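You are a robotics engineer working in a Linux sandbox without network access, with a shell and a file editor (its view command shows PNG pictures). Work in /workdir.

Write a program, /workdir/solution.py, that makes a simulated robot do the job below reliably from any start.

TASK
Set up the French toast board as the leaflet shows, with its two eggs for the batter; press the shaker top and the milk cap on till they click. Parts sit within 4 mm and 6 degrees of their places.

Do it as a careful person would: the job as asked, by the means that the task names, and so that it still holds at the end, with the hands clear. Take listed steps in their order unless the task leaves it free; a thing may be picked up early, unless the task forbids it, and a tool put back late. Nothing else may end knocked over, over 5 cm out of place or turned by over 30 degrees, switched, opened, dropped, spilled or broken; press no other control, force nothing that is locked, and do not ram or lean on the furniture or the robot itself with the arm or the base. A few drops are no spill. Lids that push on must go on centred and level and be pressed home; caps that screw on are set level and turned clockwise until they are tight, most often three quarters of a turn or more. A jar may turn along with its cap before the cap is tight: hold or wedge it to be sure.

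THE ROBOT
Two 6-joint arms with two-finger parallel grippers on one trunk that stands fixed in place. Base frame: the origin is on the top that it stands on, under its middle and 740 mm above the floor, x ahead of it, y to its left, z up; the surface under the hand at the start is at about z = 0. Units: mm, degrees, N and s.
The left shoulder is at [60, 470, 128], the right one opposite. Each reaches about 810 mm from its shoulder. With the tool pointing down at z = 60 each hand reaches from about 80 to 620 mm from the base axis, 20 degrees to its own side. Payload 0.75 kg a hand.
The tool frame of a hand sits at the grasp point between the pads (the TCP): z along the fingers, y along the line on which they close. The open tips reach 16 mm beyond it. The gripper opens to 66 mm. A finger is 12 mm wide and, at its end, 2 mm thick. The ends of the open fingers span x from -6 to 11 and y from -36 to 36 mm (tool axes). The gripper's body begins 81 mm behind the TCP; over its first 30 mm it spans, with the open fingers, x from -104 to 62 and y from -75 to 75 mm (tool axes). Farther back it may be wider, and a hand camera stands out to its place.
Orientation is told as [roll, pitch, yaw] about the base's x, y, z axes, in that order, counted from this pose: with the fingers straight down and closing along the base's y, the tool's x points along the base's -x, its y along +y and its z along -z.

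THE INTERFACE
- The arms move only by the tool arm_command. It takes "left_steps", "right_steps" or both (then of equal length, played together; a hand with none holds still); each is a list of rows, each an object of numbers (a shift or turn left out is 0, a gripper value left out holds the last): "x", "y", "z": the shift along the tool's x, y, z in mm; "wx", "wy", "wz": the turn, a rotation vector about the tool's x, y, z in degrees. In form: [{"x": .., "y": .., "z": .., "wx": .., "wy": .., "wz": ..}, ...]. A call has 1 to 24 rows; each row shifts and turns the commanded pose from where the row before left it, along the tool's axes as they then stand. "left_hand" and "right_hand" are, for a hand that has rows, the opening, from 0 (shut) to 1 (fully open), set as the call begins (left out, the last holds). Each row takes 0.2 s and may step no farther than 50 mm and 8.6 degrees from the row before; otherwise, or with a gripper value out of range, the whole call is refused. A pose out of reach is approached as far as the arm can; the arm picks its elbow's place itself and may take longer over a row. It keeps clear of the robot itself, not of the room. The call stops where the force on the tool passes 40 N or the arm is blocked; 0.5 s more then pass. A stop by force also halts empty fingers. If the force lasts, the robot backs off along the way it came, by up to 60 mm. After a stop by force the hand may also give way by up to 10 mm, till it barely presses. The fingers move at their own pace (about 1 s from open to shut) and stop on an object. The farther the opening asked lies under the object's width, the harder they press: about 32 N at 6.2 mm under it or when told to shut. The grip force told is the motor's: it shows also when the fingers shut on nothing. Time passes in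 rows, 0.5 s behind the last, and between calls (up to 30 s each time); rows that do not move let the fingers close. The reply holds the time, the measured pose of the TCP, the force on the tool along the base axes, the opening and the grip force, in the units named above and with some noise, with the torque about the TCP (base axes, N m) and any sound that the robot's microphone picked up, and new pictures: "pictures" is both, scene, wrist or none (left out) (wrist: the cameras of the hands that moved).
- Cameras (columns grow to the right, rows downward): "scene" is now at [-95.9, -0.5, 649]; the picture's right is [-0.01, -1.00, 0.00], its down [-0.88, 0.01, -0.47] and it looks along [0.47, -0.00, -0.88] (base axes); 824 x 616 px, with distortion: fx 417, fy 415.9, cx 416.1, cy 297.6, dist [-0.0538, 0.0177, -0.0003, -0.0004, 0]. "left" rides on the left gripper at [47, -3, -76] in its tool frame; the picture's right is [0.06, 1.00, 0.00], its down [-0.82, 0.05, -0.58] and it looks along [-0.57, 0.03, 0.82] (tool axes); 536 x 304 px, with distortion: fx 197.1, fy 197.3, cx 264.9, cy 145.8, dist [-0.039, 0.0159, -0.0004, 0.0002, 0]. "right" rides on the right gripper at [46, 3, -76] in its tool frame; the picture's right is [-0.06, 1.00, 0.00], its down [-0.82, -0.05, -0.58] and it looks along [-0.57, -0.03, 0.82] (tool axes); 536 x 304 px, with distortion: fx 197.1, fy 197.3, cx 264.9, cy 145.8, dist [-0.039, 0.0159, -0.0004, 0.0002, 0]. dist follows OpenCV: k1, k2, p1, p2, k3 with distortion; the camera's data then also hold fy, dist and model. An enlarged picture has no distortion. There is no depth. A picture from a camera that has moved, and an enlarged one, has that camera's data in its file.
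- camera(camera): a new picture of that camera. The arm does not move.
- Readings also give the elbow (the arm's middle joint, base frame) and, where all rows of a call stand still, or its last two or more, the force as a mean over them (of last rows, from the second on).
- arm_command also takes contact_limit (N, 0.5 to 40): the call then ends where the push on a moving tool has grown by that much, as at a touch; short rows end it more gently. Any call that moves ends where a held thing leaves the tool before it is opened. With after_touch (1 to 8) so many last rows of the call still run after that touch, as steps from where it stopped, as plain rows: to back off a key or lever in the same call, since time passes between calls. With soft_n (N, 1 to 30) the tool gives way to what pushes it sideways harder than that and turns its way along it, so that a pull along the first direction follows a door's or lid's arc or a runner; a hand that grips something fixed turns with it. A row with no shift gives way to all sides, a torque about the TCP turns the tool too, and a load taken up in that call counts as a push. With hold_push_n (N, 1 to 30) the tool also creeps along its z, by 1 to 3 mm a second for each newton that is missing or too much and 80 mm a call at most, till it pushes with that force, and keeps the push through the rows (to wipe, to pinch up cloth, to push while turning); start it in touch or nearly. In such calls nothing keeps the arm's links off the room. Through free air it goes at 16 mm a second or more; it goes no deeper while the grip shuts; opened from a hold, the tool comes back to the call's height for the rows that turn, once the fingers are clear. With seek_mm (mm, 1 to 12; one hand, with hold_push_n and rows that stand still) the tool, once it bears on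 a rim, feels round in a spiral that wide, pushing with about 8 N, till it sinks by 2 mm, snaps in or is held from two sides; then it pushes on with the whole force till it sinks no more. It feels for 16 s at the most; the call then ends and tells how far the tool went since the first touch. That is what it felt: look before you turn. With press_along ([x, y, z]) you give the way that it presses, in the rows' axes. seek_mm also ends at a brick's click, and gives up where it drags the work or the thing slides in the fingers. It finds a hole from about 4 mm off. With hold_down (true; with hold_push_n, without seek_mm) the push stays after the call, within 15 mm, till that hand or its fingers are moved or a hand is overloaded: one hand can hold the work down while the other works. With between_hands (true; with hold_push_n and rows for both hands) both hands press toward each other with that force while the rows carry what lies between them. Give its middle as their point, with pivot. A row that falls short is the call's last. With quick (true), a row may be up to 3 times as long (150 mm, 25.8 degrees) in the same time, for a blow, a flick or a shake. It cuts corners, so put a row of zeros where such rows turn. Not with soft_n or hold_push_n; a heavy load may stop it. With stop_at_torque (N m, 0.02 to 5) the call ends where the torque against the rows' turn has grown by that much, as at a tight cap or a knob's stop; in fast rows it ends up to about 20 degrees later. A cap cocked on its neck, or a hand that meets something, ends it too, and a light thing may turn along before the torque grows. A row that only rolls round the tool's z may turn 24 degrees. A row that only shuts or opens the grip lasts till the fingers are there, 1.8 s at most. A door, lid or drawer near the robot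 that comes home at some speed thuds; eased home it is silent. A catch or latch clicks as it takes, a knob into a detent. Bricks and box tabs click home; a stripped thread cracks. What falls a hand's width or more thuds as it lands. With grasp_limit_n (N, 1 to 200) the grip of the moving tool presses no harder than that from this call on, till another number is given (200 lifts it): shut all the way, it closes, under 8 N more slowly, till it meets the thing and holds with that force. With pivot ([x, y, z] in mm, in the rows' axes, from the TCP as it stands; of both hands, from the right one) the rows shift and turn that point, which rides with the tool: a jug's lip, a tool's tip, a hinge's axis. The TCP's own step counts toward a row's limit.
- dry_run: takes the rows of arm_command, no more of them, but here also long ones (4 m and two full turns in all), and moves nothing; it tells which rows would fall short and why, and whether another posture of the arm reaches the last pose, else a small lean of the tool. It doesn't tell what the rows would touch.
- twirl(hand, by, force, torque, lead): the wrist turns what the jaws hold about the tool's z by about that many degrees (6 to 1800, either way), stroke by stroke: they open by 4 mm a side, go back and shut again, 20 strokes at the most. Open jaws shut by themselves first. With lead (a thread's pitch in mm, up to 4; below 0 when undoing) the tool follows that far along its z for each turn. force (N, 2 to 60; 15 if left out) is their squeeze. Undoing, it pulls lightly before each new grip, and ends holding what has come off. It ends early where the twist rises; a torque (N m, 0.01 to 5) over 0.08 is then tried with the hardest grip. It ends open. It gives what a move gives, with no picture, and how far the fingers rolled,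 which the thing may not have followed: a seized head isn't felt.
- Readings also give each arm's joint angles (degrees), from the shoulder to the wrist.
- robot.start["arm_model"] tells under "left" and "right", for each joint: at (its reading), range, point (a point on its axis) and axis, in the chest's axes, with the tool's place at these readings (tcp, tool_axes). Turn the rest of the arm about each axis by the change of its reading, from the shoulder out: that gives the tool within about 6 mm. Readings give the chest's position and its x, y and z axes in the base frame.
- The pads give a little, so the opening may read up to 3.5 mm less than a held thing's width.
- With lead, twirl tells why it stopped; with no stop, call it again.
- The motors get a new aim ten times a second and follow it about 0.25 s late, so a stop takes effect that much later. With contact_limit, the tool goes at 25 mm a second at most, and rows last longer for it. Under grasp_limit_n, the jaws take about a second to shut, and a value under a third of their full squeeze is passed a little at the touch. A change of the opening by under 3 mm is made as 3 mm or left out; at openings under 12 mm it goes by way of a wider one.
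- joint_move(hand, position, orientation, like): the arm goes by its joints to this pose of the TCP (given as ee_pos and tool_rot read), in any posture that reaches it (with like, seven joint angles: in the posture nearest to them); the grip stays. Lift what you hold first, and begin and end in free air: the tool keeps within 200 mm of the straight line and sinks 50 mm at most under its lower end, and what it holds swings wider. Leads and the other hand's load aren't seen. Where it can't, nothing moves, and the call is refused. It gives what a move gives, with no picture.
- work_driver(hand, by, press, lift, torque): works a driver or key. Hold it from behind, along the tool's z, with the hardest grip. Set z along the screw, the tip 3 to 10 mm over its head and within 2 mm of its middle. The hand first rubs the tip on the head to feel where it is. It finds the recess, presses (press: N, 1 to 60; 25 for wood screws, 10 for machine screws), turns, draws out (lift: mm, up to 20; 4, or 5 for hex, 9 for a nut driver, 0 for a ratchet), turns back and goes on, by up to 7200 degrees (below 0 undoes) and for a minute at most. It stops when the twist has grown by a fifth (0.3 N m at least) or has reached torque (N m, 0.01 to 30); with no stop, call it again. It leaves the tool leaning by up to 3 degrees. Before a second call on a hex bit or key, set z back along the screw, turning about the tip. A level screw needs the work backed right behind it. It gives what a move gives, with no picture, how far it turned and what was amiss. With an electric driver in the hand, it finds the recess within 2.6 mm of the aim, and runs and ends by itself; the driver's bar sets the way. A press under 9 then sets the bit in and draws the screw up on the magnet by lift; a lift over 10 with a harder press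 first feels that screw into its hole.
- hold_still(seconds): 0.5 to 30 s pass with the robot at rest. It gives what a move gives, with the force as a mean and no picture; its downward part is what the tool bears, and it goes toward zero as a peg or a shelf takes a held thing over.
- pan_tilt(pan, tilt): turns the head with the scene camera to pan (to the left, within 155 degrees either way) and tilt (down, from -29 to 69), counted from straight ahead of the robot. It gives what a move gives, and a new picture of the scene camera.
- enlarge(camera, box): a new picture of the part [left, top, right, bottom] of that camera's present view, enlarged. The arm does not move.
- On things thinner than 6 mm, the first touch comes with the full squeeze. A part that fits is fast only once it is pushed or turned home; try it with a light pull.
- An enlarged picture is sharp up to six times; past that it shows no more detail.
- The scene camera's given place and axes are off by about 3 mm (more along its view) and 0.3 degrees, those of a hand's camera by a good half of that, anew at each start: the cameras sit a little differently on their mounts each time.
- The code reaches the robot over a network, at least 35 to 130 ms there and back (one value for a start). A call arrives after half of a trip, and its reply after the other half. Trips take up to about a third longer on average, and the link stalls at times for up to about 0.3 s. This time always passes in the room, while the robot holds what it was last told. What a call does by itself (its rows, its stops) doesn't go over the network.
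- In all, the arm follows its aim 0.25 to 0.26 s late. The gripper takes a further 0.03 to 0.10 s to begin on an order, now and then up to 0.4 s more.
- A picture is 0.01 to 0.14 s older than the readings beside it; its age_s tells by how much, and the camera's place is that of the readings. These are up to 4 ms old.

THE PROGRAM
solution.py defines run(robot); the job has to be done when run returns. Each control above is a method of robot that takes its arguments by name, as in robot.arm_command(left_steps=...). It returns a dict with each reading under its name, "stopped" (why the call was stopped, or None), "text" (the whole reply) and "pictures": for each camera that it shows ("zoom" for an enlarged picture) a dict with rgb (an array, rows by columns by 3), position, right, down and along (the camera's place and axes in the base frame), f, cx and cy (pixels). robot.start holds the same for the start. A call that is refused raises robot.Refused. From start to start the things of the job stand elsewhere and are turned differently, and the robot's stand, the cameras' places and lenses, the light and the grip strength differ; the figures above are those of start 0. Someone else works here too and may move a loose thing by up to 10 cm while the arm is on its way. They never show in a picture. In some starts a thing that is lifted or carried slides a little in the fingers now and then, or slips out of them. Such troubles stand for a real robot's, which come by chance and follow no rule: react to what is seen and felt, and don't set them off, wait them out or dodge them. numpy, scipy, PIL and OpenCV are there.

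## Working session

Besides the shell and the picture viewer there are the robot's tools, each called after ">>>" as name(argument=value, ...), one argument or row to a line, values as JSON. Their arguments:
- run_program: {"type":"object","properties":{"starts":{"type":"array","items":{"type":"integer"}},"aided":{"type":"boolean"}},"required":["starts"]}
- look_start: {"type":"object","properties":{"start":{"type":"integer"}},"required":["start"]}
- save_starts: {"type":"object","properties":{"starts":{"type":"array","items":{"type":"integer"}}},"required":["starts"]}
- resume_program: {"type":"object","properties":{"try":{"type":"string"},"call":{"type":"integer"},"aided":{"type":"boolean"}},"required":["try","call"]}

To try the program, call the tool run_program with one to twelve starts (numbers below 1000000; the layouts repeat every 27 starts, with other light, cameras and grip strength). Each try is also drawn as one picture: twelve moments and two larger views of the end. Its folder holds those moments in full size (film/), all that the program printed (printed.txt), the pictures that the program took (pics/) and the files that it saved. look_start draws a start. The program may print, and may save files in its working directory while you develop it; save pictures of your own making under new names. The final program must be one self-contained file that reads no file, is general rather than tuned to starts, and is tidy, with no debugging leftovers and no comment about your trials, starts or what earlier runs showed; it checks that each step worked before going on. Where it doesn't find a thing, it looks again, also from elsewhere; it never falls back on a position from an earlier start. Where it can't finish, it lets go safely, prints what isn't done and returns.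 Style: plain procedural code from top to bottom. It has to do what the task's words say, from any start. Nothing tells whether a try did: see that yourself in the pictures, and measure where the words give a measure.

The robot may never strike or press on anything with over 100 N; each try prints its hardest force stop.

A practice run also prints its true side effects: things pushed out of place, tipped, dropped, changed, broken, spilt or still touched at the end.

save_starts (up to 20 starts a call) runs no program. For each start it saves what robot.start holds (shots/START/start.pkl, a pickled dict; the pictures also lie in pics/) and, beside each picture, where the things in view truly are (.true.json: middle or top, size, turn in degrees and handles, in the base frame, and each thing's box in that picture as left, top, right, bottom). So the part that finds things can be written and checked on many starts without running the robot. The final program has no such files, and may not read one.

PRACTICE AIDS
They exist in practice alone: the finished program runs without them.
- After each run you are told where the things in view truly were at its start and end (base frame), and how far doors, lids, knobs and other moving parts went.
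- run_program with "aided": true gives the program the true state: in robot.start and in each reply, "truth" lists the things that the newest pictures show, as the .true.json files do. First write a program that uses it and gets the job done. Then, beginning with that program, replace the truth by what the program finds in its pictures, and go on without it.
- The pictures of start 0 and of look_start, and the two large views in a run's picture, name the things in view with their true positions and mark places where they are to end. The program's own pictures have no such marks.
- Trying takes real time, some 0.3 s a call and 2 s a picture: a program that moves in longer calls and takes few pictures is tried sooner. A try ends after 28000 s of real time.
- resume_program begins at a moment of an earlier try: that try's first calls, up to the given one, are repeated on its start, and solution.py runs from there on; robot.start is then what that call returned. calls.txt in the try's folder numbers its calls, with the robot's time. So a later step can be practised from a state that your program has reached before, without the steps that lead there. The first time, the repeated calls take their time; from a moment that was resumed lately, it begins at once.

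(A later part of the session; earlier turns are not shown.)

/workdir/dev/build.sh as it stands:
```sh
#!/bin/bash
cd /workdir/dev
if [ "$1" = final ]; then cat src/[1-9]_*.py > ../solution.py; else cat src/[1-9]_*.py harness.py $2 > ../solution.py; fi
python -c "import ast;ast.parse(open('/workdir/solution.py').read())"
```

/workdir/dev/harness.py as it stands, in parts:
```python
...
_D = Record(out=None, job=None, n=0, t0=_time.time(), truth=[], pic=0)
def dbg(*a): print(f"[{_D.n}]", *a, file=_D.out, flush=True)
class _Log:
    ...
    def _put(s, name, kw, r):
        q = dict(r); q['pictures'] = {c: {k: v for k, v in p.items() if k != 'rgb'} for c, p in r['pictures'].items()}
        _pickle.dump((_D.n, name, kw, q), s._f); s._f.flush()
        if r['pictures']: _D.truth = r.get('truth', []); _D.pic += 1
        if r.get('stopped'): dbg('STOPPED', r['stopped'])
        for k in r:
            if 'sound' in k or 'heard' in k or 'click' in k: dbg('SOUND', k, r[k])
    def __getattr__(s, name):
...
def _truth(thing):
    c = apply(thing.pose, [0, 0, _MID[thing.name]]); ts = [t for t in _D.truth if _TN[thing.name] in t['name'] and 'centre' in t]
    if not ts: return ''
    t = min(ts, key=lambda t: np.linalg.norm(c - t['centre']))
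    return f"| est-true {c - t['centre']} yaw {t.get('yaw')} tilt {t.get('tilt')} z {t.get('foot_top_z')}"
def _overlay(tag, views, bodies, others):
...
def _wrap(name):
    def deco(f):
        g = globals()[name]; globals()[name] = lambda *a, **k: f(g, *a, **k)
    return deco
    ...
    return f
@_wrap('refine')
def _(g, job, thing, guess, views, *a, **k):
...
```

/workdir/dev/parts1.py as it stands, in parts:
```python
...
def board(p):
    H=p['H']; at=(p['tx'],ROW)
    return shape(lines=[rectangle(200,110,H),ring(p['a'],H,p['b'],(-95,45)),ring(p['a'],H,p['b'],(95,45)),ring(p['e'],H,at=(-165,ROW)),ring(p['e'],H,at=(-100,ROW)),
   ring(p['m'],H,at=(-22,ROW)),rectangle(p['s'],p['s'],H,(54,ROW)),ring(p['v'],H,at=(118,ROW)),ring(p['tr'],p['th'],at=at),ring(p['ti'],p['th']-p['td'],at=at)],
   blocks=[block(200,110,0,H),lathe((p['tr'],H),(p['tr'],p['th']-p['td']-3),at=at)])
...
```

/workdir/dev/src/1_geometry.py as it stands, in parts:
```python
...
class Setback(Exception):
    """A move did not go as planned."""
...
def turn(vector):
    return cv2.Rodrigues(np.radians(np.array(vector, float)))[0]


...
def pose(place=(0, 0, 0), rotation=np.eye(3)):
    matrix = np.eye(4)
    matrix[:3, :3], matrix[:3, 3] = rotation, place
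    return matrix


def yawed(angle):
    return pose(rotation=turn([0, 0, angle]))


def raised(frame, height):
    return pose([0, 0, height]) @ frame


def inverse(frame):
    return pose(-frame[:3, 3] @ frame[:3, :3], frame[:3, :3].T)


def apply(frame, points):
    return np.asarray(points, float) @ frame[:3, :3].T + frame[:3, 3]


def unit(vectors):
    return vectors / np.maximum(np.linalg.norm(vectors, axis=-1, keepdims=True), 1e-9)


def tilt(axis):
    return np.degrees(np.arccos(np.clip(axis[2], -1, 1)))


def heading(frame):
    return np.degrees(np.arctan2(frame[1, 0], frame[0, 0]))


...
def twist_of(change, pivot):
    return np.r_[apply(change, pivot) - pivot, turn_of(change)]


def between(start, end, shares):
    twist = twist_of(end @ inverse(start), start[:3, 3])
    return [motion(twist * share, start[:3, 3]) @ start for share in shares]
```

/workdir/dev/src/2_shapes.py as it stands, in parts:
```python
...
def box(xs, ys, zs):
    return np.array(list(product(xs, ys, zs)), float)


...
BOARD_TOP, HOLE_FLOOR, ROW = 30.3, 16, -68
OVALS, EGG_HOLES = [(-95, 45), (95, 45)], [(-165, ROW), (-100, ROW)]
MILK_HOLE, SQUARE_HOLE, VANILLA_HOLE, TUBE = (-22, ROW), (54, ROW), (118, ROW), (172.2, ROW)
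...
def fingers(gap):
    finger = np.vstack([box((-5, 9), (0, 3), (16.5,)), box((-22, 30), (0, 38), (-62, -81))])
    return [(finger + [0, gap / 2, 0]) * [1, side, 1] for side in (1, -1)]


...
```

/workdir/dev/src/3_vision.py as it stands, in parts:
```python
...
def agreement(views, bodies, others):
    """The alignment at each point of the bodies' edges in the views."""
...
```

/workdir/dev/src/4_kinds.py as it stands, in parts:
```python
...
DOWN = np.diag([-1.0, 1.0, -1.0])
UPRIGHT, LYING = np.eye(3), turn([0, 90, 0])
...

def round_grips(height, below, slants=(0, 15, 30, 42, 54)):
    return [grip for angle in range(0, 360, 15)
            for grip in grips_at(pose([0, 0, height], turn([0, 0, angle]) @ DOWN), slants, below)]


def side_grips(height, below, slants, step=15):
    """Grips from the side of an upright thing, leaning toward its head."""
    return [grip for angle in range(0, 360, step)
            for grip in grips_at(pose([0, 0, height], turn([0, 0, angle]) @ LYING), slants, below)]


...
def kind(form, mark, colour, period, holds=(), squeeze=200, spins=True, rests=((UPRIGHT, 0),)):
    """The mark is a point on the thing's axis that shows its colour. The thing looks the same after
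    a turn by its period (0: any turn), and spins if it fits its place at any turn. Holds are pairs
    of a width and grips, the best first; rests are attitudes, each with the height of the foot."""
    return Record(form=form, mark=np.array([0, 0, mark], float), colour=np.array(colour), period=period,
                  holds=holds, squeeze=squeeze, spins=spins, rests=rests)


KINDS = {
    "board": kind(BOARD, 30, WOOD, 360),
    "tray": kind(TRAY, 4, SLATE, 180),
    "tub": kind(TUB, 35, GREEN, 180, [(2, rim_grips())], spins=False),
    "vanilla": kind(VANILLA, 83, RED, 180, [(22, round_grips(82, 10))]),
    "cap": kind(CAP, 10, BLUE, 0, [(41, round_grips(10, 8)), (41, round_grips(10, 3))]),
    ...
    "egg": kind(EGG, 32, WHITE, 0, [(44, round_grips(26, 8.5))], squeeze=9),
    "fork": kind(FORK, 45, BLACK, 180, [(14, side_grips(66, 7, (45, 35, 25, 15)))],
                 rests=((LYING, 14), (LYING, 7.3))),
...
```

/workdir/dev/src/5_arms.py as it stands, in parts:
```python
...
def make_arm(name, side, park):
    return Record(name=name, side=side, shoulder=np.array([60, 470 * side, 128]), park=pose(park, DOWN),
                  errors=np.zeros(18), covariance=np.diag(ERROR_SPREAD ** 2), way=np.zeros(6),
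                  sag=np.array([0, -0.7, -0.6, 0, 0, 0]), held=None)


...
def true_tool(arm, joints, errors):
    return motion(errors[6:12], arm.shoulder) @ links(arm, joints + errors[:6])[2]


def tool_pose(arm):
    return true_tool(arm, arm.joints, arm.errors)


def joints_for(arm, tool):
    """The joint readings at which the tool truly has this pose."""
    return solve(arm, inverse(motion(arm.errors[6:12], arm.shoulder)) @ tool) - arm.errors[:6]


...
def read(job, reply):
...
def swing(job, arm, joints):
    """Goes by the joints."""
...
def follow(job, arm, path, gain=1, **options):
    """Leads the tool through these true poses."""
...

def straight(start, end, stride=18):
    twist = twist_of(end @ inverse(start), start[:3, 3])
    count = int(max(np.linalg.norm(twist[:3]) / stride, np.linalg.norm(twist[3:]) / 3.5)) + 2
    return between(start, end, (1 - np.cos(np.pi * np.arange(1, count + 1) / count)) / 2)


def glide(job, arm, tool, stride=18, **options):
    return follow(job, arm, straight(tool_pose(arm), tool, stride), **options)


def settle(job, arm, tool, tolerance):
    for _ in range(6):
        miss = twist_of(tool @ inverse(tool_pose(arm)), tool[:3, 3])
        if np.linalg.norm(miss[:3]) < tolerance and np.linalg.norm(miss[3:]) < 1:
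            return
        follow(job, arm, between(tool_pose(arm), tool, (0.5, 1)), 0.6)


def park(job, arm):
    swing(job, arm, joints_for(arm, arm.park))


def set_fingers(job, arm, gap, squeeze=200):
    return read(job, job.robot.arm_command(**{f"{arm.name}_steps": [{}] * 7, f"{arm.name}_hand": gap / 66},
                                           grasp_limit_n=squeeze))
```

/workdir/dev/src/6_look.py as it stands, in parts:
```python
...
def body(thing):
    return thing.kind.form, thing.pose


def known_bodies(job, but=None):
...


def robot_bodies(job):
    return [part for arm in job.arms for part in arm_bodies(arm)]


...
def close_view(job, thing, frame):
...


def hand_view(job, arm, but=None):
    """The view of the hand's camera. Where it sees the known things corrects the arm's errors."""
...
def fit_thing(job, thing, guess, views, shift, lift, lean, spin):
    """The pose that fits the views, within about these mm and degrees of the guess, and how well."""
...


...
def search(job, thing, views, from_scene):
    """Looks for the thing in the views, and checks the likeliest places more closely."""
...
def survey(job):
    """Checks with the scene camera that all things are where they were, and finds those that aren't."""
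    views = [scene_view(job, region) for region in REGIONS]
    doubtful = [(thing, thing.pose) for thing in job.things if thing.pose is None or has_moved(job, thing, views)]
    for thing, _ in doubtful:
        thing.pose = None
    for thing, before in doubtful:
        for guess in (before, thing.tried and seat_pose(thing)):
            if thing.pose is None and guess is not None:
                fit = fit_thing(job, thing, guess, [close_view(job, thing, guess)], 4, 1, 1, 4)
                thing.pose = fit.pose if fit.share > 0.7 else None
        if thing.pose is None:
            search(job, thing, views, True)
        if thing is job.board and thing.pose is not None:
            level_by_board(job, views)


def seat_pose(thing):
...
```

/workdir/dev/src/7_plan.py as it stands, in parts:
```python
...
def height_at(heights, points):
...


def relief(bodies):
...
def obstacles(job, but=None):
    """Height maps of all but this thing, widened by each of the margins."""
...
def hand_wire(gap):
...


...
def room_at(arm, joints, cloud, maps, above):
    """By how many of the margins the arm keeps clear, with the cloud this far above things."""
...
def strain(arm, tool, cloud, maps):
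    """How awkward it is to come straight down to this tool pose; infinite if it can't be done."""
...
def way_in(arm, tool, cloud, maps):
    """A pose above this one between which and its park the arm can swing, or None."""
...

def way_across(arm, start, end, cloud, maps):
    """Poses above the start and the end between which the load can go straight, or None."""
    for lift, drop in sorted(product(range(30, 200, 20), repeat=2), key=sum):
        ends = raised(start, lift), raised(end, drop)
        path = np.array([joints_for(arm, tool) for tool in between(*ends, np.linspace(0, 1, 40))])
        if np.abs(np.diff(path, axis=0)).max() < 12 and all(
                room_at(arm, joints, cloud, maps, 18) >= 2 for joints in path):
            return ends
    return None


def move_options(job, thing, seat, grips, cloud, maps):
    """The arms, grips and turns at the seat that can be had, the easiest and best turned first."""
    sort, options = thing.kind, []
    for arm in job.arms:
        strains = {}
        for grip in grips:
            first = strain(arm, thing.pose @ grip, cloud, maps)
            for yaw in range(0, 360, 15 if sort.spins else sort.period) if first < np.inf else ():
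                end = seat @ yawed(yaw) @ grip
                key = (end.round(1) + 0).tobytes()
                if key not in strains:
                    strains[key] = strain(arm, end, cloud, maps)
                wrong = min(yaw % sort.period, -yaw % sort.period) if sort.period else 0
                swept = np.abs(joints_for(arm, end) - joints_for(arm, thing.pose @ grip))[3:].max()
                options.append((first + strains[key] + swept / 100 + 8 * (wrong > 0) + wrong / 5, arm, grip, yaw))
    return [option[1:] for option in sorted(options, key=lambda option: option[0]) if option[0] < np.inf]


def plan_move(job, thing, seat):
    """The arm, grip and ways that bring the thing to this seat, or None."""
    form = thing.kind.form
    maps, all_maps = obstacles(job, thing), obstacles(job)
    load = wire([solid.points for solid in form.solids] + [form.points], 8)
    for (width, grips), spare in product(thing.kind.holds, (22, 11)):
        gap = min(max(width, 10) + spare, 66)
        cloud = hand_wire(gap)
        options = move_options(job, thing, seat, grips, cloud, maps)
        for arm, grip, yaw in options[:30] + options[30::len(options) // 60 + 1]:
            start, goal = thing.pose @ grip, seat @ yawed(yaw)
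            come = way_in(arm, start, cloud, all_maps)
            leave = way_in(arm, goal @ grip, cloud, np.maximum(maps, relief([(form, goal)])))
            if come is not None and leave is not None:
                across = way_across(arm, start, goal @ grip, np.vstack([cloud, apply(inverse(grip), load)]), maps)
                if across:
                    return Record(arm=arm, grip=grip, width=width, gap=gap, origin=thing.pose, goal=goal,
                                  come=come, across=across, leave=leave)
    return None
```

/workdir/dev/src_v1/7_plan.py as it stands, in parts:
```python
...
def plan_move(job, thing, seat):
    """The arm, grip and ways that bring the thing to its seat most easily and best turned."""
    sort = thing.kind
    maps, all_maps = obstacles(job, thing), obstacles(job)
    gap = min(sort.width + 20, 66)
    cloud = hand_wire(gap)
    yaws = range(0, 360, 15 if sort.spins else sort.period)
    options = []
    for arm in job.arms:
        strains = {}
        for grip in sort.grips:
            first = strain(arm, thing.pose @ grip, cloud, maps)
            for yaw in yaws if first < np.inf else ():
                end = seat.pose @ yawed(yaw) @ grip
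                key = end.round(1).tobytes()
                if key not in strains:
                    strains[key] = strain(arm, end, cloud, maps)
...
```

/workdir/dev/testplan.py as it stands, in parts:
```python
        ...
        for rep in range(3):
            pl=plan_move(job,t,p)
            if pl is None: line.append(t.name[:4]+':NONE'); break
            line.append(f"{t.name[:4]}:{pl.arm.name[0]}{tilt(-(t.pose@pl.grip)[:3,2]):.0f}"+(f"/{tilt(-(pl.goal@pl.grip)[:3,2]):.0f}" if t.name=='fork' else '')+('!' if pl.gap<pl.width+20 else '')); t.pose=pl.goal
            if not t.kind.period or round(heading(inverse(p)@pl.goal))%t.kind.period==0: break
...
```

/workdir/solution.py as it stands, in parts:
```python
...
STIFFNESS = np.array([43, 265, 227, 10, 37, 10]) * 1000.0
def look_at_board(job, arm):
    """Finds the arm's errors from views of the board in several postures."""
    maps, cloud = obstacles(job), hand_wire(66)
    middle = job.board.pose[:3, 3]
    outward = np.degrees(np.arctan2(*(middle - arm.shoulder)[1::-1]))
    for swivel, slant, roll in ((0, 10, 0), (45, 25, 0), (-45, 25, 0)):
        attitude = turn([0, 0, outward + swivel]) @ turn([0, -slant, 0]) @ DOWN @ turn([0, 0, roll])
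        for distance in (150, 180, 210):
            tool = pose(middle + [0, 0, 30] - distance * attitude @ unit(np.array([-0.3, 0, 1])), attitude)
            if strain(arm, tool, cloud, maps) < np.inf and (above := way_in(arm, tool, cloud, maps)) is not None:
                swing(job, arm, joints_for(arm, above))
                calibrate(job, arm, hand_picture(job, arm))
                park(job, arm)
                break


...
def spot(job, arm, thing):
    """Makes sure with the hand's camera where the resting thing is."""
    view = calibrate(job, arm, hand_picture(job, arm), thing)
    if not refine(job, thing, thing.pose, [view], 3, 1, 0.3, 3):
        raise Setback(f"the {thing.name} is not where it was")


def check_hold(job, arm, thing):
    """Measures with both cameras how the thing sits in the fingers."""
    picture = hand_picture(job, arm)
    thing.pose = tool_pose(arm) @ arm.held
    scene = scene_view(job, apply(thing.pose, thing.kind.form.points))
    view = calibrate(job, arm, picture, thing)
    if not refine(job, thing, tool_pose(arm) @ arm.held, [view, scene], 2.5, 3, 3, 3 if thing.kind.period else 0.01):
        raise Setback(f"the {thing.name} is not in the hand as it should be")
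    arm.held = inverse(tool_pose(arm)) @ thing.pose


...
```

```bash
cd /workdir/dev; python - <<'E'
def sub(f,a,b,n=1):
    s=open(f).read(); assert a in s,(f,a); open(f,'w').write(s.replace(a,b,n))
f='src/7_plan.py'
s=open(f).read()
a=s.index('def way_across('); b=s.index('def move_options(')
s=s[:a]+'''def way_across(arm, start, end, cloud, maps, may_tumble):
    """A clear path for the loaded tool from above the start to above the end, or None."""
    for by_joints in (False, True)[:1 + may_tumble]:
        for lift, drop in sorted(product(range(30, 200, 20), repeat=2), key=sum):
            ends = raised(start, lift), raised(end, drop)
            first, last = (joints_for(arm, tool) for tool in ends)
            path = straight(*ends)
            if by_joints:
                path = [true_tool(arm, first + share * (last - first), arm.errors)
                        for share in eased(np.abs(last - first).max() / 2.5)]
            joints = np.array([first, *(joints_for(arm, tool) for tool in path)])
            if np.abs(np.diff(joints, axis=0)).max() > 15:
                break
            if all(room_at(arm, angles, cloud, maps, 18) >= 2 for angles in joints):
                return [ends[0], *path]
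    return None


'''+s[b:]
s=s.replace('''                across = way_across(arm, start, goal @ grip, np.vstack([cloud, apply(inverse(grip), load)]), maps)
''','''                across = way_across(arm, start, goal @ grip, np.vstack([cloud, apply(inverse(grip), load)]),
                                    maps, tilt(thing.pose[:3, 2]) > 45)
''')
s+='''def plan_relay(job, thing, seat):
    """A move to a free spot on the table from where the thing can be brought to this seat, or None."""
    sort, origin = thing.kind, thing.pose
    attitude, foot = sort.rests[0] if sort.rests[0][0] is UPRIGHT else sort.rests[-1]
    heights = obstacles(job, thing)[-1]
    spots = [pose(spot, turn([0, 0, yaw]) @ attitude) @ pose(-sort.mark)
             for spot in box(range(140, 470, 40), range(-200, 201, 40), (foot + (attitude @ sort.mark)[2],))
             for yaw in (range(0, 360, 45) if attitude is LYING else (heading(seat),))]
    spots = [spot for spot in spots if not height_at(heights, apply(spot, sort.form.points)).any()]
    for spot in sorted(spots, key=lambda spot: np.linalg.norm(apply(spot, sort.mark) - [250, 0, 0]))[:40]:
        onward = plan_move(job, thing, spot, seat)
        plan = onward and plan_move(job, thing, origin, spot)
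        if plan:
            return plan
    return None


'''
s=s.replace('def move_options(job, thing, seat, grips, cloud, maps):','def move_options(job, sort, origin, seat, grips, cloud, maps):')
s=s.replace('    sort, options = thing.kind, []\n','    options = []\n')
s=s.replace('''def plan_move(job, thing, seat):
    """The arm, grip and ways that bring the thing to this seat, or None."""''','''def plan_move(job, thing, origin, seat):
    """The arm, grip and ways that bring the thing from this pose to this seat, or None."""''')
s=s.replace('''    maps, all_maps = obstacles(job, thing), obstacles(job)
''','''    maps = obstacles(job, thing)
''')
s=s.replace('way_in(arm, start, cloud, all_maps)','way_in(arm, start, cloud, np.maximum(maps, relief([(form, origin)])))')
s=s.replace('move_options(job, thing, seat,','move_options(job, thing.kind, origin, seat,').replace('origin=thing.pose','origin=origin').replace('thing.pose @ grip','origin @ grip').replace('tilt(thing.pose[:3, 2]) > 45','tilt(origin[:3, 2]) > 45')
open(f,'w').write(s)
sub('src/5_arms.py','''def straight(start, end, stride=18):
    twist = twist_of(end @ inverse(start), start[:3, 3])
    count = int(max(np.linalg.norm(twist[:3]) / stride, np.linalg.norm(twist[3:]) / 3.5)) + 2
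    return between(start, end, (1 - np.cos(np.pi * np.arange(1, count + 1) / count)) / 2)
''','''def eased(steps):
    return (1 - np.cos(np.linspace(0, np.pi, int(steps) + 3)[1:])) / 2


def straight(start, end, stride=18):
    twist = twist_of(end @ inverse(start), start[:3, 3])
    return between(start, end, eased(max(np.linalg.norm(twist[:3]) / stride, np.linalg.norm(twist[3:]) / 3.5)))
''')
sub('src/4_kinds.py','slants=(0, 15, 30, 42, 54)','slants=(0, 12, 22, 32, 42, 54)')
sub('src/4_kinds.py','[(14, side_grips(66, 7, (45, 35, 25, 15)))]','[(14, side_grips(66, below, (52, 45, 38, 28, 15))) for below in (10, 5.8)]')
sub('testplan.py','''            pl=plan_move(job,t,p)
            if pl is None: line.append(t.name[:4]+':NONE'); break
''','''            pl=plan_move(job,t,t.pose,p)
            if pl is None:
                pl=plan_relay(job,t,p)
                if pl is None: line.append(t.name[:4]+':NONE'); break
                line.append(f'RELAY{pl.goal[:2,3].round()}{pl.arm.name[0]}'); t.pose=pl.goal; continue
''')
E
(python testplan.py "range(0,27,2)" > /tmp/a.txt &  python testplan.py "range(1,27,2)" > /tmp/b.txt; wait); cat /tmp/a.txt /tmp/b.txt | sort -n | sed 's/tub://g;s/egg://g;s/milk://;s/cap://;s/shak://;s/top://;s/vani://'
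```

```text
0 -172 l18 r16 l0 l12 r42 r32 r22 r32 r22 fork:l45/45 11
1 -97 l14 r22 l0 l12 r12 r22 r0 r22 r0 fork:l54/38! fork:r38/38 15
2 172 r23 l14 l22 l12 r12 r22 r0 r0 r0 fork:l45/45 8
3 -91 l14 r16 l0 l12 r12 r12 r0 r12 r0 fork:l45/45 9
4 -9 l18 r34 l12 l22 r12 r12 r12 r12 r12 fork:l45/45 9
5 178 r15 l16 l12 l0 r22 r22 r22 r22 r22 fork:l45/45 9
6 -89 l16 r15 l12 l12 r22 r22 r0 r12 r0 fork:l45/45 11
7 -4 l18 r23 l22 l0 r0 r0 r0 r12 r0 fork:l45/45 fork:r38/38 12
8 -179 l47 r14 l32 l22 r0 r22 r0 r0 r0 fork:l45/45 fork:r38/38 10
9 -94 l14 r18 l0 l12 r12 r22 r0 r0 r0 fork:l45/45 fork:r38/38 12
10 -95 l15 r15 l0 l12 r32 r22 r0 r12 r0 fork:l45/45 10
11 -90 l15 r18 l12 l12 r12 r12 r0 r12 r0 fork:l45/45 9
12 -155 l15 r15 l0 l12 r32 r32 r22 r12 r22 fork:l45/45 21
13 -91 l18 r15 l12 l12 r32 r32 r12 r12 r0 fork:l45/45 9
14 -92 l14 r23 l0 l12 r12 r12 r0 r0 r0 fork:l45/45 fork:r38/38 12
15 -158 l15 r14 l12 l12 r0 r12 r0 r0 r0 fork:l45/45 9
16 -15 l14 r20 l12 l22 r12 r12 r12 r32! r12 fork:l45/45 10
17 -93 l14 r18 l0 l12 r12 r12 r0 r0 r0 fork:l45/45 fork:r38/38 12
18 96 r18 l14 l12 l12 r22 r22 r42 r32 r54 vani:l0 fork:l38/52 17
19 -90 l14 r18 l12 l12 r32 r22 r0 r0 r0 fork:l45/45 12
20 0 l14 r15 l22 RELAY[260.  80.]l r12 r0 r12 r0 r22 r0 RELAY[305.  80.]l fork:r15/75 fork:r38/38 24
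21 -90 l14 r18 l0 l12 r12 r12 r0 r0 r0 fork:l45/45 10
22 -91 l14 r22 l0 l12 r12 r12 r0 r0 r0 fork:l45/45 9
23 -85 l14 r15 l0 l12 r12 r12 r0 r0 r0 fork:l45/45 10
24 -94 l16 r15 l12 l12 r32 r12 r0 r12 r0 fork:l52/38 11
25 172 r15 l18 l12 l12 r32 l32 r22 r22 r32 fork:l38/52 13
26 -91 l16 r15 l12 l12 r32 r12 r0 r0 r0 fork:l45/45 12
```

```bash
cd /workdir/dev; cat >> src/7_plan.py <<'E'
def plan_press(job, lid):
    """The arm and the pose in the lid's frame at which its shut fingers bear on the lid, or None."""
    maps, cloud = obstacles(job, lid), hand_wire(0)
    options = [(strain(arm, lid.pose @ grip, cloud, maps), arm, grip)
               for arm in job.arms for grip in round_grips(lid.kind.form.points[:, 2].max(), 0)]
    for cost, arm, grip in sorted(options, key=lambda option: option[0]):
        come = way_in(arm, lid.pose @ grip, cloud, maps) if cost < np.inf else None
        if come is not None:
            return Record(arm=arm, grip=grip, come=come)
    return None


E
cat > src/8_act.py <<'E'
# Looking with the hands

def look_at_board(job, arm):
    """Finds the arm's errors from views of the board in several postures."""
    maps, cloud = obstacles(job), hand_wire(66)
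    middle = apply(job.board.pose, [0, 0, BOARD_TOP])
    outward = np.degrees(np.arctan2(*(middle - arm.shoulder)[1::-1]))
    for swivel, slant in ((0, 10), (45, 25), (-45, 25)):
        attitude = turn([0, 0, outward + swivel]) @ turn([0, -slant, 0]) @ DOWN
        for distance in (150, 180, 210):
            tool = pose(middle - distance * attitude @ unit(np.array([-0.3, 0, 1])), attitude)
            above = way_in(arm, tool, cloud, maps)
            if above is not None:
                swing(job, arm, joints_for(arm, above))
                hand_view(job, arm)
                park(job, arm)
                break


def look_from_elsewhere(job):
    """Searches with the hands' cameras for the things that the scene camera doesn't show."""
    for arm in job.arms:
        for angle, reach in ((0, 220), (30, 300), (60, 330), (75, 220)):
            missing = [thing for thing in job.things if thing.pose is None]
            if missing:
                tool = pose(arm.shoulder) @ yawed(-arm.side * angle) @ pose([reach, 0, 140], DOWN)
                swing(job, arm, joints_for(arm, tool))
                view = hand_view(job, arm)
                for thing in missing:
                    search(job, thing, [view], False)
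        park(job, arm)


def spot(job, arm, thing):
    """Makes sure with the hand's camera where the resting thing is."""
    fit = fit_thing(job, thing, thing.pose, [hand_view(job, arm, thing)], 3, 1, 0.5, 2)
    if fit.share < 0.6:
        raise Setback(f"the {thing.name} is not where it was")
    thing.pose = fit.pose


def check_hold(job, arm, thing):
    """Measures with both cameras how the thing sits in the fingers."""
    views = [hand_view(job, arm, thing)]
    guess = tool_pose(arm) @ arm.held
    views.append(close_view(job, thing, guess))
    spin = 3 if thing.kind.period else 0.01
    fit = fit_thing(job, thing, guess, views, 2.5, 3, 3, spin)
    if fit.share < 0.75:
        slid = fit_thing(job, thing, guess, views, 6, 9, 10, 3 * spin)
        fit = max(fit, fit_thing(job, thing, slid.pose, views, 2.5, 3, 3, spin), key=lambda fit: fit.share)
    if fit.share < 0.55:
        raise Setback(f"the {thing.name} is not in the hand as it should be")
    arm.held = inverse(tool_pose(arm)) @ fit.pose


# Moving things

def height_over(arm, tool):
    return (tool_pose(arm) - tool)[2, 3]


def lower(job, arm, tool):
    """Feels the way straight down toward this pose till the hand bears; gives how far above it that is."""
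    heights, sags = [height_over(arm, tool)], [arm.sag]
    while heights[-1] > -6:
        patience = 2 if heights[-1] < 2 else 4
        if len(heights) > patience and heights[-1 - patience] - heights[-1] < 0.5 * patience:
            arm.sag = sags[-1 - patience]
            break
        follow(job, arm, [raised(tool, heights[-1] - depth) for depth in (1.5, 3)], 0.5)
        heights.append(height_over(arm, tool))
        sags.append(arm.sag)
    follow(job, arm, [raised(tool, heights[-1])], 0)
    return heights[-1]


def pick(job, thing, plan):
    arm = plan.arm
    set_fingers(job, arm, plan.gap)
    swing(job, arm, joints_for(arm, plan.come))
    spot(job, arm, thing)
    glide(job, arm, raised(thing.pose @ plan.grip, 45))
    settle(job, arm, raised(thing.pose @ plan.grip, 42), 1.5)
    spot(job, arm, thing)
    glide(job, arm, raised(thing.pose @ plan.grip, 3), 4, contact_limit=14)
    spot(job, arm, thing)
    settle(job, arm, thing.pose @ plan.grip, 1)
    held = inverse(tool_pose(arm)) @ thing.pose
    set_fingers(job, arm, 0, thing.kind.squeeze)
    if not plan.width / 3 < arm.gap < plan.width + 5:
        raise Setback(f"the fingers have missed the {thing.name}")
    arm.held, plan.origin = held, thing.pose


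def put(job, thing, plan):
    arm = plan.arm
    glide(job, arm, plan.across[0], 10)
    follow(job, arm, plan.across[1:])
    check_hold(job, arm, thing)
    for _ in range(3):
        glide(job, arm, raised(plan.goal, thing.entry + 13) @ inverse(arm.held), 8)
        settle(job, arm, raised(plan.goal, thing.entry + 11) @ inverse(arm.held), 2)
        check_hold(job, arm, thing)
        if lower(job, arm, plan.goal @ inverse(arm.held)) < thing.entry - 4:
            return
    raise Setback(f"the {thing.name} doesn't go in")


def put_back(job, plan):
    arm = plan.arm
    nearest = min(range(len(plan.across)), key=lambda k: np.abs(plan.across[k] - tool_pose(arm)).max())
    glide(job, arm, plan.across[nearest], 10)
    follow(job, arm, plan.across[nearest::-1])
    glide(job, arm, raised(plan.origin, 20) @ inverse(arm.held), 8)
    lower(job, arm, plan.origin @ inverse(arm.held))


def let_go(job, thing, plan):
    arm = plan.arm
    thing.pose, arm.held = tool_pose(arm) @ arm.held, None
    set_fingers(job, arm, plan.gap)


def withdraw(job, arm):
    """Lifts the empty hand straight out of the things, and parks it."""
    above = way_in(arm, tool_pose(arm), hand_wire(arm.gap), obstacles(job))
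    glide(job, arm, raised(tool_pose(arm), 120) if above is None else above, 10)
    park(job, arm)


def measure(job, thing, hand):
    """Finds where the thing has come to rest, from the scene camera and this view of a hand."""
    fit = fit_thing(job, thing, thing.pose, [hand, close_view(job, thing, thing.pose)], 2.5, 2.5, 2.5, 3)
    thing.pose = fit.pose if fit.share > 0.6 else None


def move(job, thing):
    seat = seat_pose(thing)
    plan = plan_move(job, thing, thing.pose, seat) or plan_relay(job, thing, seat)
    if plan is None:
        raise Setback(f"there is no way to bring the {thing.name} to its place")
    arm, clicks = plan.arm, job.clicks
    try:
        pick(job, thing, plan)
        put(job, thing, plan)
    except (Setback, job.robot.Refused):
        if arm.held is not None and arm.gap > plan.width / 3:
            put_back(job, plan)
            let_go(job, thing, plan)
        arm.held = None
        set_fingers(job, arm, plan.gap)
        withdraw(job, arm)
        raise
    thing.tried, thing.clicked = True, job.clicks > clicks
    let_go(job, thing, plan)
    glide(job, arm, plan.leave, 10)
    hand = hand_view(job, arm, thing)
    park(job, arm)
    measure(job, thing, hand)


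def press(job, lid):
    """Pushes with shut fingers straight down on the lid, ever harder, till it clicks."""
    plan = plan_press(job, lid)
    if plan is None:
        raise Setback(f"there is no way to press the {lid.name}")
    arm, clicks = plan.arm, job.clicks
    set_fingers(job, arm, 0, 20)
    try:
        swing(job, arm, joints_for(arm, plan.come))
        glide(job, arm, raised(lid.pose @ plan.grip, 40))
        spot(job, arm, lid)
        tool = lid.pose @ plan.grip
        glide(job, arm, raised(tool, 12), 8)
        settle(job, arm, raised(tool, 10), 1.5)
        if lower(job, arm, tool) < -4:
            raise Setback(f"the fingers have missed the {lid.name}")
        rest = arm.sag
        rates = [true_tool(arm, arm.joints + nudge, arm.errors) - tool_pose(arm) for nudge in np.eye(6) / 100]
        give = -np.degrees(np.degrees(100 * np.array(rates)[:, 2, 3]) / STIFFNESS)
        for _ in range(24):
            arm.sag = arm.sag + 2.5 * give
            reply = follow(job, arm, [raised(tool, height_over(arm, tool))], 0.5)
            if job.clicks > clicks or reply[f"{arm.name}_wrist_force"][2] > 37 or height_over(arm, tool) < -12:
                break
        arm.sag = rest
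        follow(job, arm, [raised(tool, height_over(arm, tool) + 2)], 0)
    finally:
        lid.clicked = job.clicks > clicks
        withdraw(job, arm)


# The job

# The leaflet's steps: the part, what it sits on, its place there, and how deep it goes in
LEAFLET = [
    *(("tub", "board", (*at, HOLE_FLOOR), 14) for at in OVALS),
    *(("egg", "board", (*at, HOLE_FLOOR), 14) for at in EGG_HOLES),
    ("milk", "board", (*MILK_HOLE, HOLE_FLOOR), 14),
    ("cap", "milk", (0, 0, 101.5), 9),
    ("shaker", "board", (*SQUARE_HOLE, HOLE_FLOOR), 14),
    ("top", "shaker", (0, 0, 68.5), 11),
    ("vanilla", "board", (*VANILLA_HOLE, HOLE_FLOOR), 14),
    ("fork", "board", (*TUBE, 20), 52),
]


def make_job(robot):
    job = Record(robot=robot, level=np.eye(4), clicks=0, parts=[],
                 arms=[make_arm("left", 1, [200, 560, 260]), make_arm("right", -1, [250, -480, 300])])
    job.things = [Record(name=name, kind=KINDS[name], pose=None, tried=False) for name in ("board", "tray", "tray")]
    job.board = job.things[0]
    for name, on, place, entry in LEAFLET:
        base = next(thing for thing in job.things + job.parts if thing.name == on)
        job.parts.append(Record(name=name, kind=KINDS[name], pose=None, base=base, seat=pose(place), entry=entry,
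                                tried=False, clicked=False, attempts=0))
    job.things += sorted(job.parts, key=lambda part: list(KINDS).index(part.name))
    return job


def share_out(job):
    """Gives each of two like parts the nearer of their places."""
    for one, other in zip(job.parts, job.parts[1:]):
        if one.name == other.name and one.pose is not None and other.pose is not None:
            if (one.pose - other.pose)[:2, 3] @ (seat_pose(one) - seat_pose(other))[:2, 3] < 0:
                one.pose, other.pose = other.pose, one.pose


def is_seated(part):
    if part.pose is None or seat_pose(part) is None:
        return False
    offset = inverse(seat_pose(part)) @ part.pose
    period = part.kind.period
    wrong = abs((heading(offset) + period / 2) % period - period / 2) if period else 0
    return (np.linalg.norm(offset[:2, 3]) < 3.7 and abs(offset[2, 3]) < 4 and tilt(offset[:3, 2]) < 6
            and (wrong < 5 or part.kind.spins and part.attempts > 3))


def is_done(job, part):
    return is_seated(part) and (part.clicked or part.base is job.board)


def run(robot):
    job = make_job(robot)
    read(job, robot.start)
    for arm in job.arms:
        park(job, arm)
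    job.whole = robot.pan_tilt(pan=0, tilt=54)["pictures"]["scene"]
    survey(job)
    if job.board.pose is None:
        look_from_elsewhere(job)
    if job.board.pose is None:
        print("Nothing is done: the board was not found.")
        return
    for arm in job.arms:
        look_at_board(job, arm)
    look_from_elsewhere(job)
    share_out(job)
    while (todo := [part for part in job.parts if not is_done(job, part)]) and todo[0].attempts < 6:
        part = todo[0]
        part.attempts += 1
        try:
            if part.pose is None or job.board.pose is None:
                look_from_elsewhere(job)
                continue
            (press if is_seated(part) else move)(job, part)
        except (Setback, robot.Refused) as trouble:
            print(f"Setback: {trouble}")
        survey(job)
    print("Not done: " + ", ".join(part.name for part in todo) if todo else "The board is set up.")
E
python - <<'E'
f='/workdir/dev/harness.py'
s=open(f).read()
a=s.index("@_wrap('refine')")
s=s[:a]+'''@_wrap('fit_thing')
def _(g, job, thing, guess, views, *a, **k):
    r = g(job, thing, guess, views, *a, **k); f = _D.fit; t = Record(name=thing.name, pose=r.pose)
    dbg('  fit', _sys._getframe(2).f_code.co_name, thing.name, len(views), f'share {r.share:.2f} n {f.count} d', None if f.twist is None else f.twist.round(1), r.pose[:3, 3].round(1), f'yaw {heading(r.pose):.1f} tilt {tilt(r.pose[:3,2]):.1f}', _truth(t))
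    return r
@_wrap('hand_view')
def _(g, job, arm, *a, **k):
    v = g(job, arm, *a, **k); f = _D.fit
    dbg('  cal', arm.name, f'share {f.share:.2f} n {f.count} d', None if f.twist is None else f.twist.round(1), 'off', arm.errors[:6].round(1))
    return v
@_wrap('has_moved')
def _(g, job, thing, views):
    sc = agreement(views, [body(thing)], known_bodies(job, thing) + robot_bodies(job)); _D.hm.append(f'{thing.name[:3]} {sc.mean() if len(sc) else 0:.2f}/{len(sc)}')
    return len(sc) > 20 and sc.mean() < 0.15
@_wrap('survey')
def _(g, job):
    _D.hm = []; g(job); dbg('SURVEY', *_D.hm)
    for p in job.parts:
        if p.tried and p.pose is not None and seat_pose(p) is not None and (p is _D.part or not is_seated(p)):
            dbg('SEAT', p.name, twist_of(inverse(seat_pose(p)) @ p.pose, np.zeros(3)).round(1), is_seated(p), p.clicked)
_D.part = None
@_wrap('plan_move')
def _(g, job, thing, origin, *a, **k):
    t = _time.time(); p = g(job, thing, origin, *a, **k); _D.part = thing
    dbg('PLAN', thing.name, None if p is None else f"{p.arm.name} gap {p.gap} tilt {tilt(-(origin @ p.grip)[:3,2]):.0f} q {joints_for(p.arm, origin @ p.grip).round()} -> {joints_for(p.arm, p.goal @ p.grip).round()}", f'{_time.time()-t:.1f}s total {_time.time()-_D.t0:.0f}s pics {_D.pic}')
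    _D.goal = None if p is None else p.goal
    return p
@_wrap('follow')
def _(g, job, arm, path, *a, **k):
    r = g(job, arm, path, *a, **k); T = tool_pose(arm)
    if arm.held is None: dbg('    go', len(path), 'miss', twist_of(T @ inverse(path[-1]), path[-1][:3, 3]).round(1), f'z {T[2,3]:.1f} F', np.array(r[arm.name + '_wrist_force']))
    else: dbg('    go', len(path), 'part-goal', twist_of(T @ arm.held @ inverse(_D.goal), _D.goal[:3, 3]).round(1), 'F', np.array(r[arm.name + '_wrist_force']), 'gap', arm.gap)
    return r
@_wrap('lower')
def _(g, *a):
    h = g(*a); dbg('  LOWER', round(h, 1)); return h
@_wrap('set_fingers')
def _(g, job, arm, *a, **k):
    r = g(job, arm, *a, **k); dbg('  fingers', a, 'gap', arm.gap, 'force', r[arm.name + '_grasp_force']); return r
def print(*a, _p=print, **k):
    _p(*a, **k)
    if 'file' not in k and _D.out: _p(f'[{_D.n}] PRINT', *a, file=_D.out, flush=True)
@_wrap('run')
def _(g, robot):
    _D.out = open('debug.txt', 'w')
    try: g(_Log(robot))
    finally: dbg('END', f'{_time.time()-_D.t0:.0f}s pics {_D.pic}')
'''
s=s.replace('''return f"| est-true {c - t['centre']} yaw {t.get('yaw')} tilt {t.get('tilt')} z {t.get('foot_top_z')}"''','''return f"| e-t {(c - t['centre']).round(1)} yaw {t.get('yaw')} tilt {t.get('tilt')} z {t.get('foot_top_z')[0]}"''')
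s=s.replace("dbg('SOUND', k, r[k])","dbg('SOUND', r[k], 'F', r['left_wrist_force'], r['right_wrist_force'])")
open(f,'w').write(s)
E
./build.sh
```

```text
(no output)
```

>>> run_program(
  starts=[9,3],
  aided=true,
)

```text
start 9: the program crashed; ended at 6 s after 6 calls; force stops 0; side effects: none; picture: runs/014_start9/film.png
truly, at the start (base frame, mm): station board middle [342.0, -10.0, 36.0], turned -94.0 degrees; dipping tub middle [466.0, 332.0, 42.0], turned -95.0 degrees; dipping tub middle [447.0, -345.0, 42.0], turned -90.0 degrees; white egg middle [358.0, 387.0, 32.0], turned -95.0 degrees; white egg middle [350.0, 298.0, 32.0], turned -95.0 degrees; small milk bottle middle [329.0, -276.0, 59.0], turned -90.0 degrees; square cinnamon shaker middle [329.0, -350.0, 44.0], turned -90.0 degrees; vanilla bottle middle [328.0, -418.0, 49.0], turned -90.0 degrees; beating fork middle [275.0, 349.0, 18.0], turned 175.0 degrees; milk bottle cap middle [76.0, -302.0, 6.0], turned 109.0 degrees; shaker top middle [253.0, -262.0, 12.0], turned -129.0 degrees; french toast board leaflet middle [637.0, -6.0, 133.0], turned -89.0 degrees; milk and spice tray middle [359.0, -345.0, 6.0], turned -90.0 degrees; egg tray middle [379.0, 340.0, 8.0], turned -95.0 degrees
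truly, at the end (base frame, mm): station board middle [342.0, -10.0, 36.0], turned -94.0 degrees; dipping tub middle [466.0, 332.0, 42.0], turned -95.0 degrees; dipping tub middle [447.0, -345.0, 42.0], turned -90.0 degrees; white egg middle [358.0, 387.0, 32.0], turned -95.0 degrees; white egg middle [350.0, 298.0, 32.0], turned -95.0 degrees; small milk bottle middle [329.0, -276.0, 59.0], turned -90.0 degrees; square cinnamon shaker middle [329.0, -350.0, 44.0], turned -90.0 degrees; vanilla bottle middle [328.0, -418.0, 49.0], turned -90.0 degrees; beating fork middle [275.0, 349.0, 18.0], turned 175.0 degrees; milk bottle cap middle [76.0, -302.0, 6.0], turned 109.0 degrees; shaker top middle [253.0, -262.0, 12.0], turned -129.0 degrees; yellow napkin middle [136.0, 749.0, 24.0], its own corners [[103.0, 779.0, 1.0], [124.0, 631.0, 5.0], [165.0, 775.0, 59.0], [144.0, 873.0, -11.0]], 22% lying open; milk and spice tray middle [359.0, -345.0, 6.0], turned -90.0 degrees; egg tray middle [379.0, 340.0, 8.0], turned -95.0 degrees
Traceback (most recent call last):
  File "solution.py", line 1219, in <lambda>
    g = globals()[name]; globals()[name] = lambda *a, **k: f(g, *a, **k)
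                                                           ~^^^^^^^^^^^^
  File "solution.py", line 1272, in _
    try: g(_Log(robot))
         ~^^^^^^^^^^^^^
  File "solution.py", line 1155, in run
    survey(job)
    ~~~~~~^^^^^
  File "solution.py", line 1219, in <lambda>
    g = globals()[name]; globals()[name] = lambda *a, **k: f(g, *a, **k)
                                                           ~^^^^^^^^^^^^
  File "solution.py", line 1243, in _
    _D.hm = []; g(job); dbg('SURVEY', *_D.hm)
                ~^^^^^
  File "solution.py", line 710, in survey
    fit = fit_thing(job, thing, guess, [close_view(job, thing, guess)], 4, 1, 1, 4)
                                        ~~~~~~~~~~^^^^^^^^^^^^^^^^^^^
  File "solution.py", line 584, in close_view
    return scene_view(job, apply(frame, thing.kind.form.points))
                           ~~~~~^^^^^^^^^^^^^^^^^^^^^^^^^^^^^^^
  File "solution.py", line 50, in apply
    return np.asarray(points, float) @ frame[:3, :3].T + frame[:3, 3]
                                       ~~~~~^^^^^^^^
TypeError: 'bool' object is not subscriptable

start 3: the program crashed; ended at 6 s after 6 calls; force stops 0; side effects: none; picture: runs/014_start3/film.png
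truly, at the start (base frame, mm): station board middle [321.0, -10.0, 36.0], turned -91.0 degrees; dipping tub middle [474.0, 370.0, 42.0], turned -90.0 degrees; dipping tub middle [515.0, -424.0, 42.0], turned -111.0 degrees; white egg middle [361.0, 415.0, 32.0], turned -90.0 degrees; white egg middle [361.0, 325.0, 32.0], turned -90.0 degrees; small milk bottle middle [429.0, -319.0, 59.0], turned -111.0 degrees; square cinnamon shaker middle [403.0, -388.0, 44.0], turned -111.0 degrees; vanilla bottle middle [379.0, -452.0, 49.0], turned -111.0 degrees; beating fork middle [282.0, 370.0, 18.0], turned 180.0 degrees; milk bottle cap middle [173.0, -302.0, 6.0], turned 72.0 degrees; shaker top middle [90.0, -289.0, 8.0], turned 42.0 degrees; french toast board leaflet middle [630.0, 5.0, 133.0], turned -92.0 degrees; milk and spice tray middle [433.0, -393.0, 6.0], turned -111.0 degrees; egg tray middle [386.0, 370.0, 8.0], turned -90.0 degrees
truly, at the end (base frame, mm): station board middle [321.0, -10.0, 36.0], turned -91.0 degrees; dipping tub middle [474.0, 370.0, 42.0], turned -90.0 degrees; dipping tub middle [515.0, -424.0, 42.0], turned -111.0 degrees; white egg middle [361.0, 415.0, 32.0], turned -90.0 degrees; white egg middle [361.0, 325.0, 32.0], turned -90.0 degrees; small milk bottle middle [429.0, -319.0, 59.0], turned -111.0 degrees; square cinnamon shaker middle [403.0, -388.0, 44.0], turned -111.0 degrees; vanilla bottle middle [379.0, -452.0, 49.0], turned -111.0 degrees; beating fork middle [282.0, 370.0, 18.0], turned 180.0 degrees; milk bottle cap middle [173.0, -302.0, 6.0], turned 72.0 degrees; shaker top middle [90.0, -289.0, 8.0], turned 42.0 degrees; yellow napkin middle [136.0, 749.0, 24.0], its own corners [[103.0, 779.0, 1.0],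 [124.0, 631.0, 5.0], [165.0, 775.0, 59.0], [144.0, 873.0, -11.0]], 22% lying open; milk and spice tray middle [433.0, -393.0, 6.0], turned -111.0 degrees; egg tray middle [386.0, 370.0, 8.0], turned -90.0 degrees
Traceback (most recent call last):
  File "solution.py", line 1219, in <lambda>
    g = globals()[name]; globals()[name] = lambda *a, **k: f(g, *a, **k)
                                                           ~^^^^^^^^^^^^
  File "solution.py", line 1272, in _
    try: g(_Log(robot))
         ~^^^^^^^^^^^^^
  File "solution.py", line 1155, in run
    survey(job)
    ~~~~~~^^^^^
  File "solution.py", line 1219, in <lambda>
    g = globals()[name]; globals()[name] = lambda *a, **k: f(g, *a, **k)
                                                           ~^^^^^^^^^^^^
  File "solution.py", line 1243, in _
    _D.hm = []; g(job); dbg('SURVEY', *_D.hm)
                ~^^^^^
  File "solution.py", line 710, in survey
    fit = fit_thing(job, thing, guess, [close_view(job, thing, guess)], 4, 1, 1, 4)
                                        ~~~~~~~~~~^^^^^^^^^^^^^^^^^^^
  File "solution.py", line 584, in close_view
    return scene_view(job, apply(frame, thing.kind.form.points))
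                           ~~~~~^^^^^^^^^^^^^^^^^^^^^^^^^^^^^^^
  File "solution.py", line 50, in apply
    return np.asarray(points, float) @ frame[:3, :3].T + frame[:3, 3]
                                       ~~~~~^^^^^^^^
TypeError: 'bool' object is not subscriptable
```

```bash
cd /workdir/dev; sed -i 's/for guess in (before, thing.tried and seat_pose(thing)):/for guess in (before, seat_pose(thing) if thing.tried else None):/' src/6_look.py; ./build.sh; python -m pyflakes ../solution.py 2>&1 | head
```

```text
python3.13: No module named pyflakes
```

>>> run_program(
  starts=[9],
  aided=true,
)

```text
start 9: the program ran to its end; ended at 305 s after 262 calls; force stops 0; side effects: none; picture: runs/015_start9/film.png
truly, at the start (base frame, mm): station board middle [342.0, -10.0, 36.0], turned -94.0 degrees; dipping tub middle [466.0, 332.0, 42.0], turned -95.0 degrees; dipping tub middle [447.0, -345.0, 42.0], turned -90.0 degrees; white egg middle [358.0, 387.0, 32.0], turned -95.0 degrees; white egg middle [350.0, 298.0, 32.0], turned -95.0 degrees; small milk bottle middle [329.0, -276.0, 59.0], turned -90.0 degrees; square cinnamon shaker middle [329.0, -350.0, 44.0], turned -90.0 degrees; vanilla bottle middle [328.0, -418.0, 49.0], turned -90.0 degrees; beating fork middle [275.0, 349.0, 18.0], turned 175.0 degrees; milk bottle cap middle [76.0, -302.0, 6.0], turned 109.0 degrees; shaker top middle [253.0, -262.0, 12.0], turned -129.0 degrees; french toast board leaflet middle [637.0, -6.0, 133.0], turned -89.0 degrees; milk and spice tray middle [359.0, -345.0, 6.0], turned -90.0 degrees; egg tray middle [379.0, 340.0, 8.0], turned -95.0 degrees
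truly, at the end (base frame, mm): station board middle [342.0, -10.0, 36.0], turned -94.0 degrees; dipping tub middle [395.0, 82.0, 54.0], turned -96.0 degrees; dipping tub middle [380.0, -108.0, 54.0], turned -94.0 degrees; white egg middle [358.0, 387.0, 32.0], turned -95.0 degrees; white egg middle [350.0, 298.0, 32.0], turned -95.0 degrees; small milk bottle middle [329.0, -276.0, 59.0], turned -90.0 degrees; square cinnamon shaker middle [329.0, -350.0, 44.0], turned -90.0 degrees; vanilla bottle middle [328.0, -418.0, 49.0], turned -90.0 degrees; beating fork middle [275.0, 349.0, 18.0], turned 175.0 degrees; milk bottle cap middle [76.0, -302.0, 6.0], turned 109.0 degrees; shaker top middle [253.0, -262.0, 12.0], turned -129.0 degrees; yellow napkin middle [136.0, 749.0, 24.0], its own corners [[103.0, 779.0, 1.0], [124.0, 631.0, 5.0], [165.0, 775.0, 59.0], [144.0, 873.0, -11.0]], 22% lying open; milk and spice tray middle [359.0, -345.0, 6.0], turned -90.0 degrees; egg tray middle [379.0, 340.0, 8.0], turned -95.0 degrees
Setback: the egg is not where it was
Setback: the egg is not where it was
Setback: the egg is not where it was
Setback: the egg is not where it was
Setback: the egg is not where it was
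Setback: the egg is not where it was
Not done: egg, egg, milk, cap, shaker, top, vanilla, fork
```

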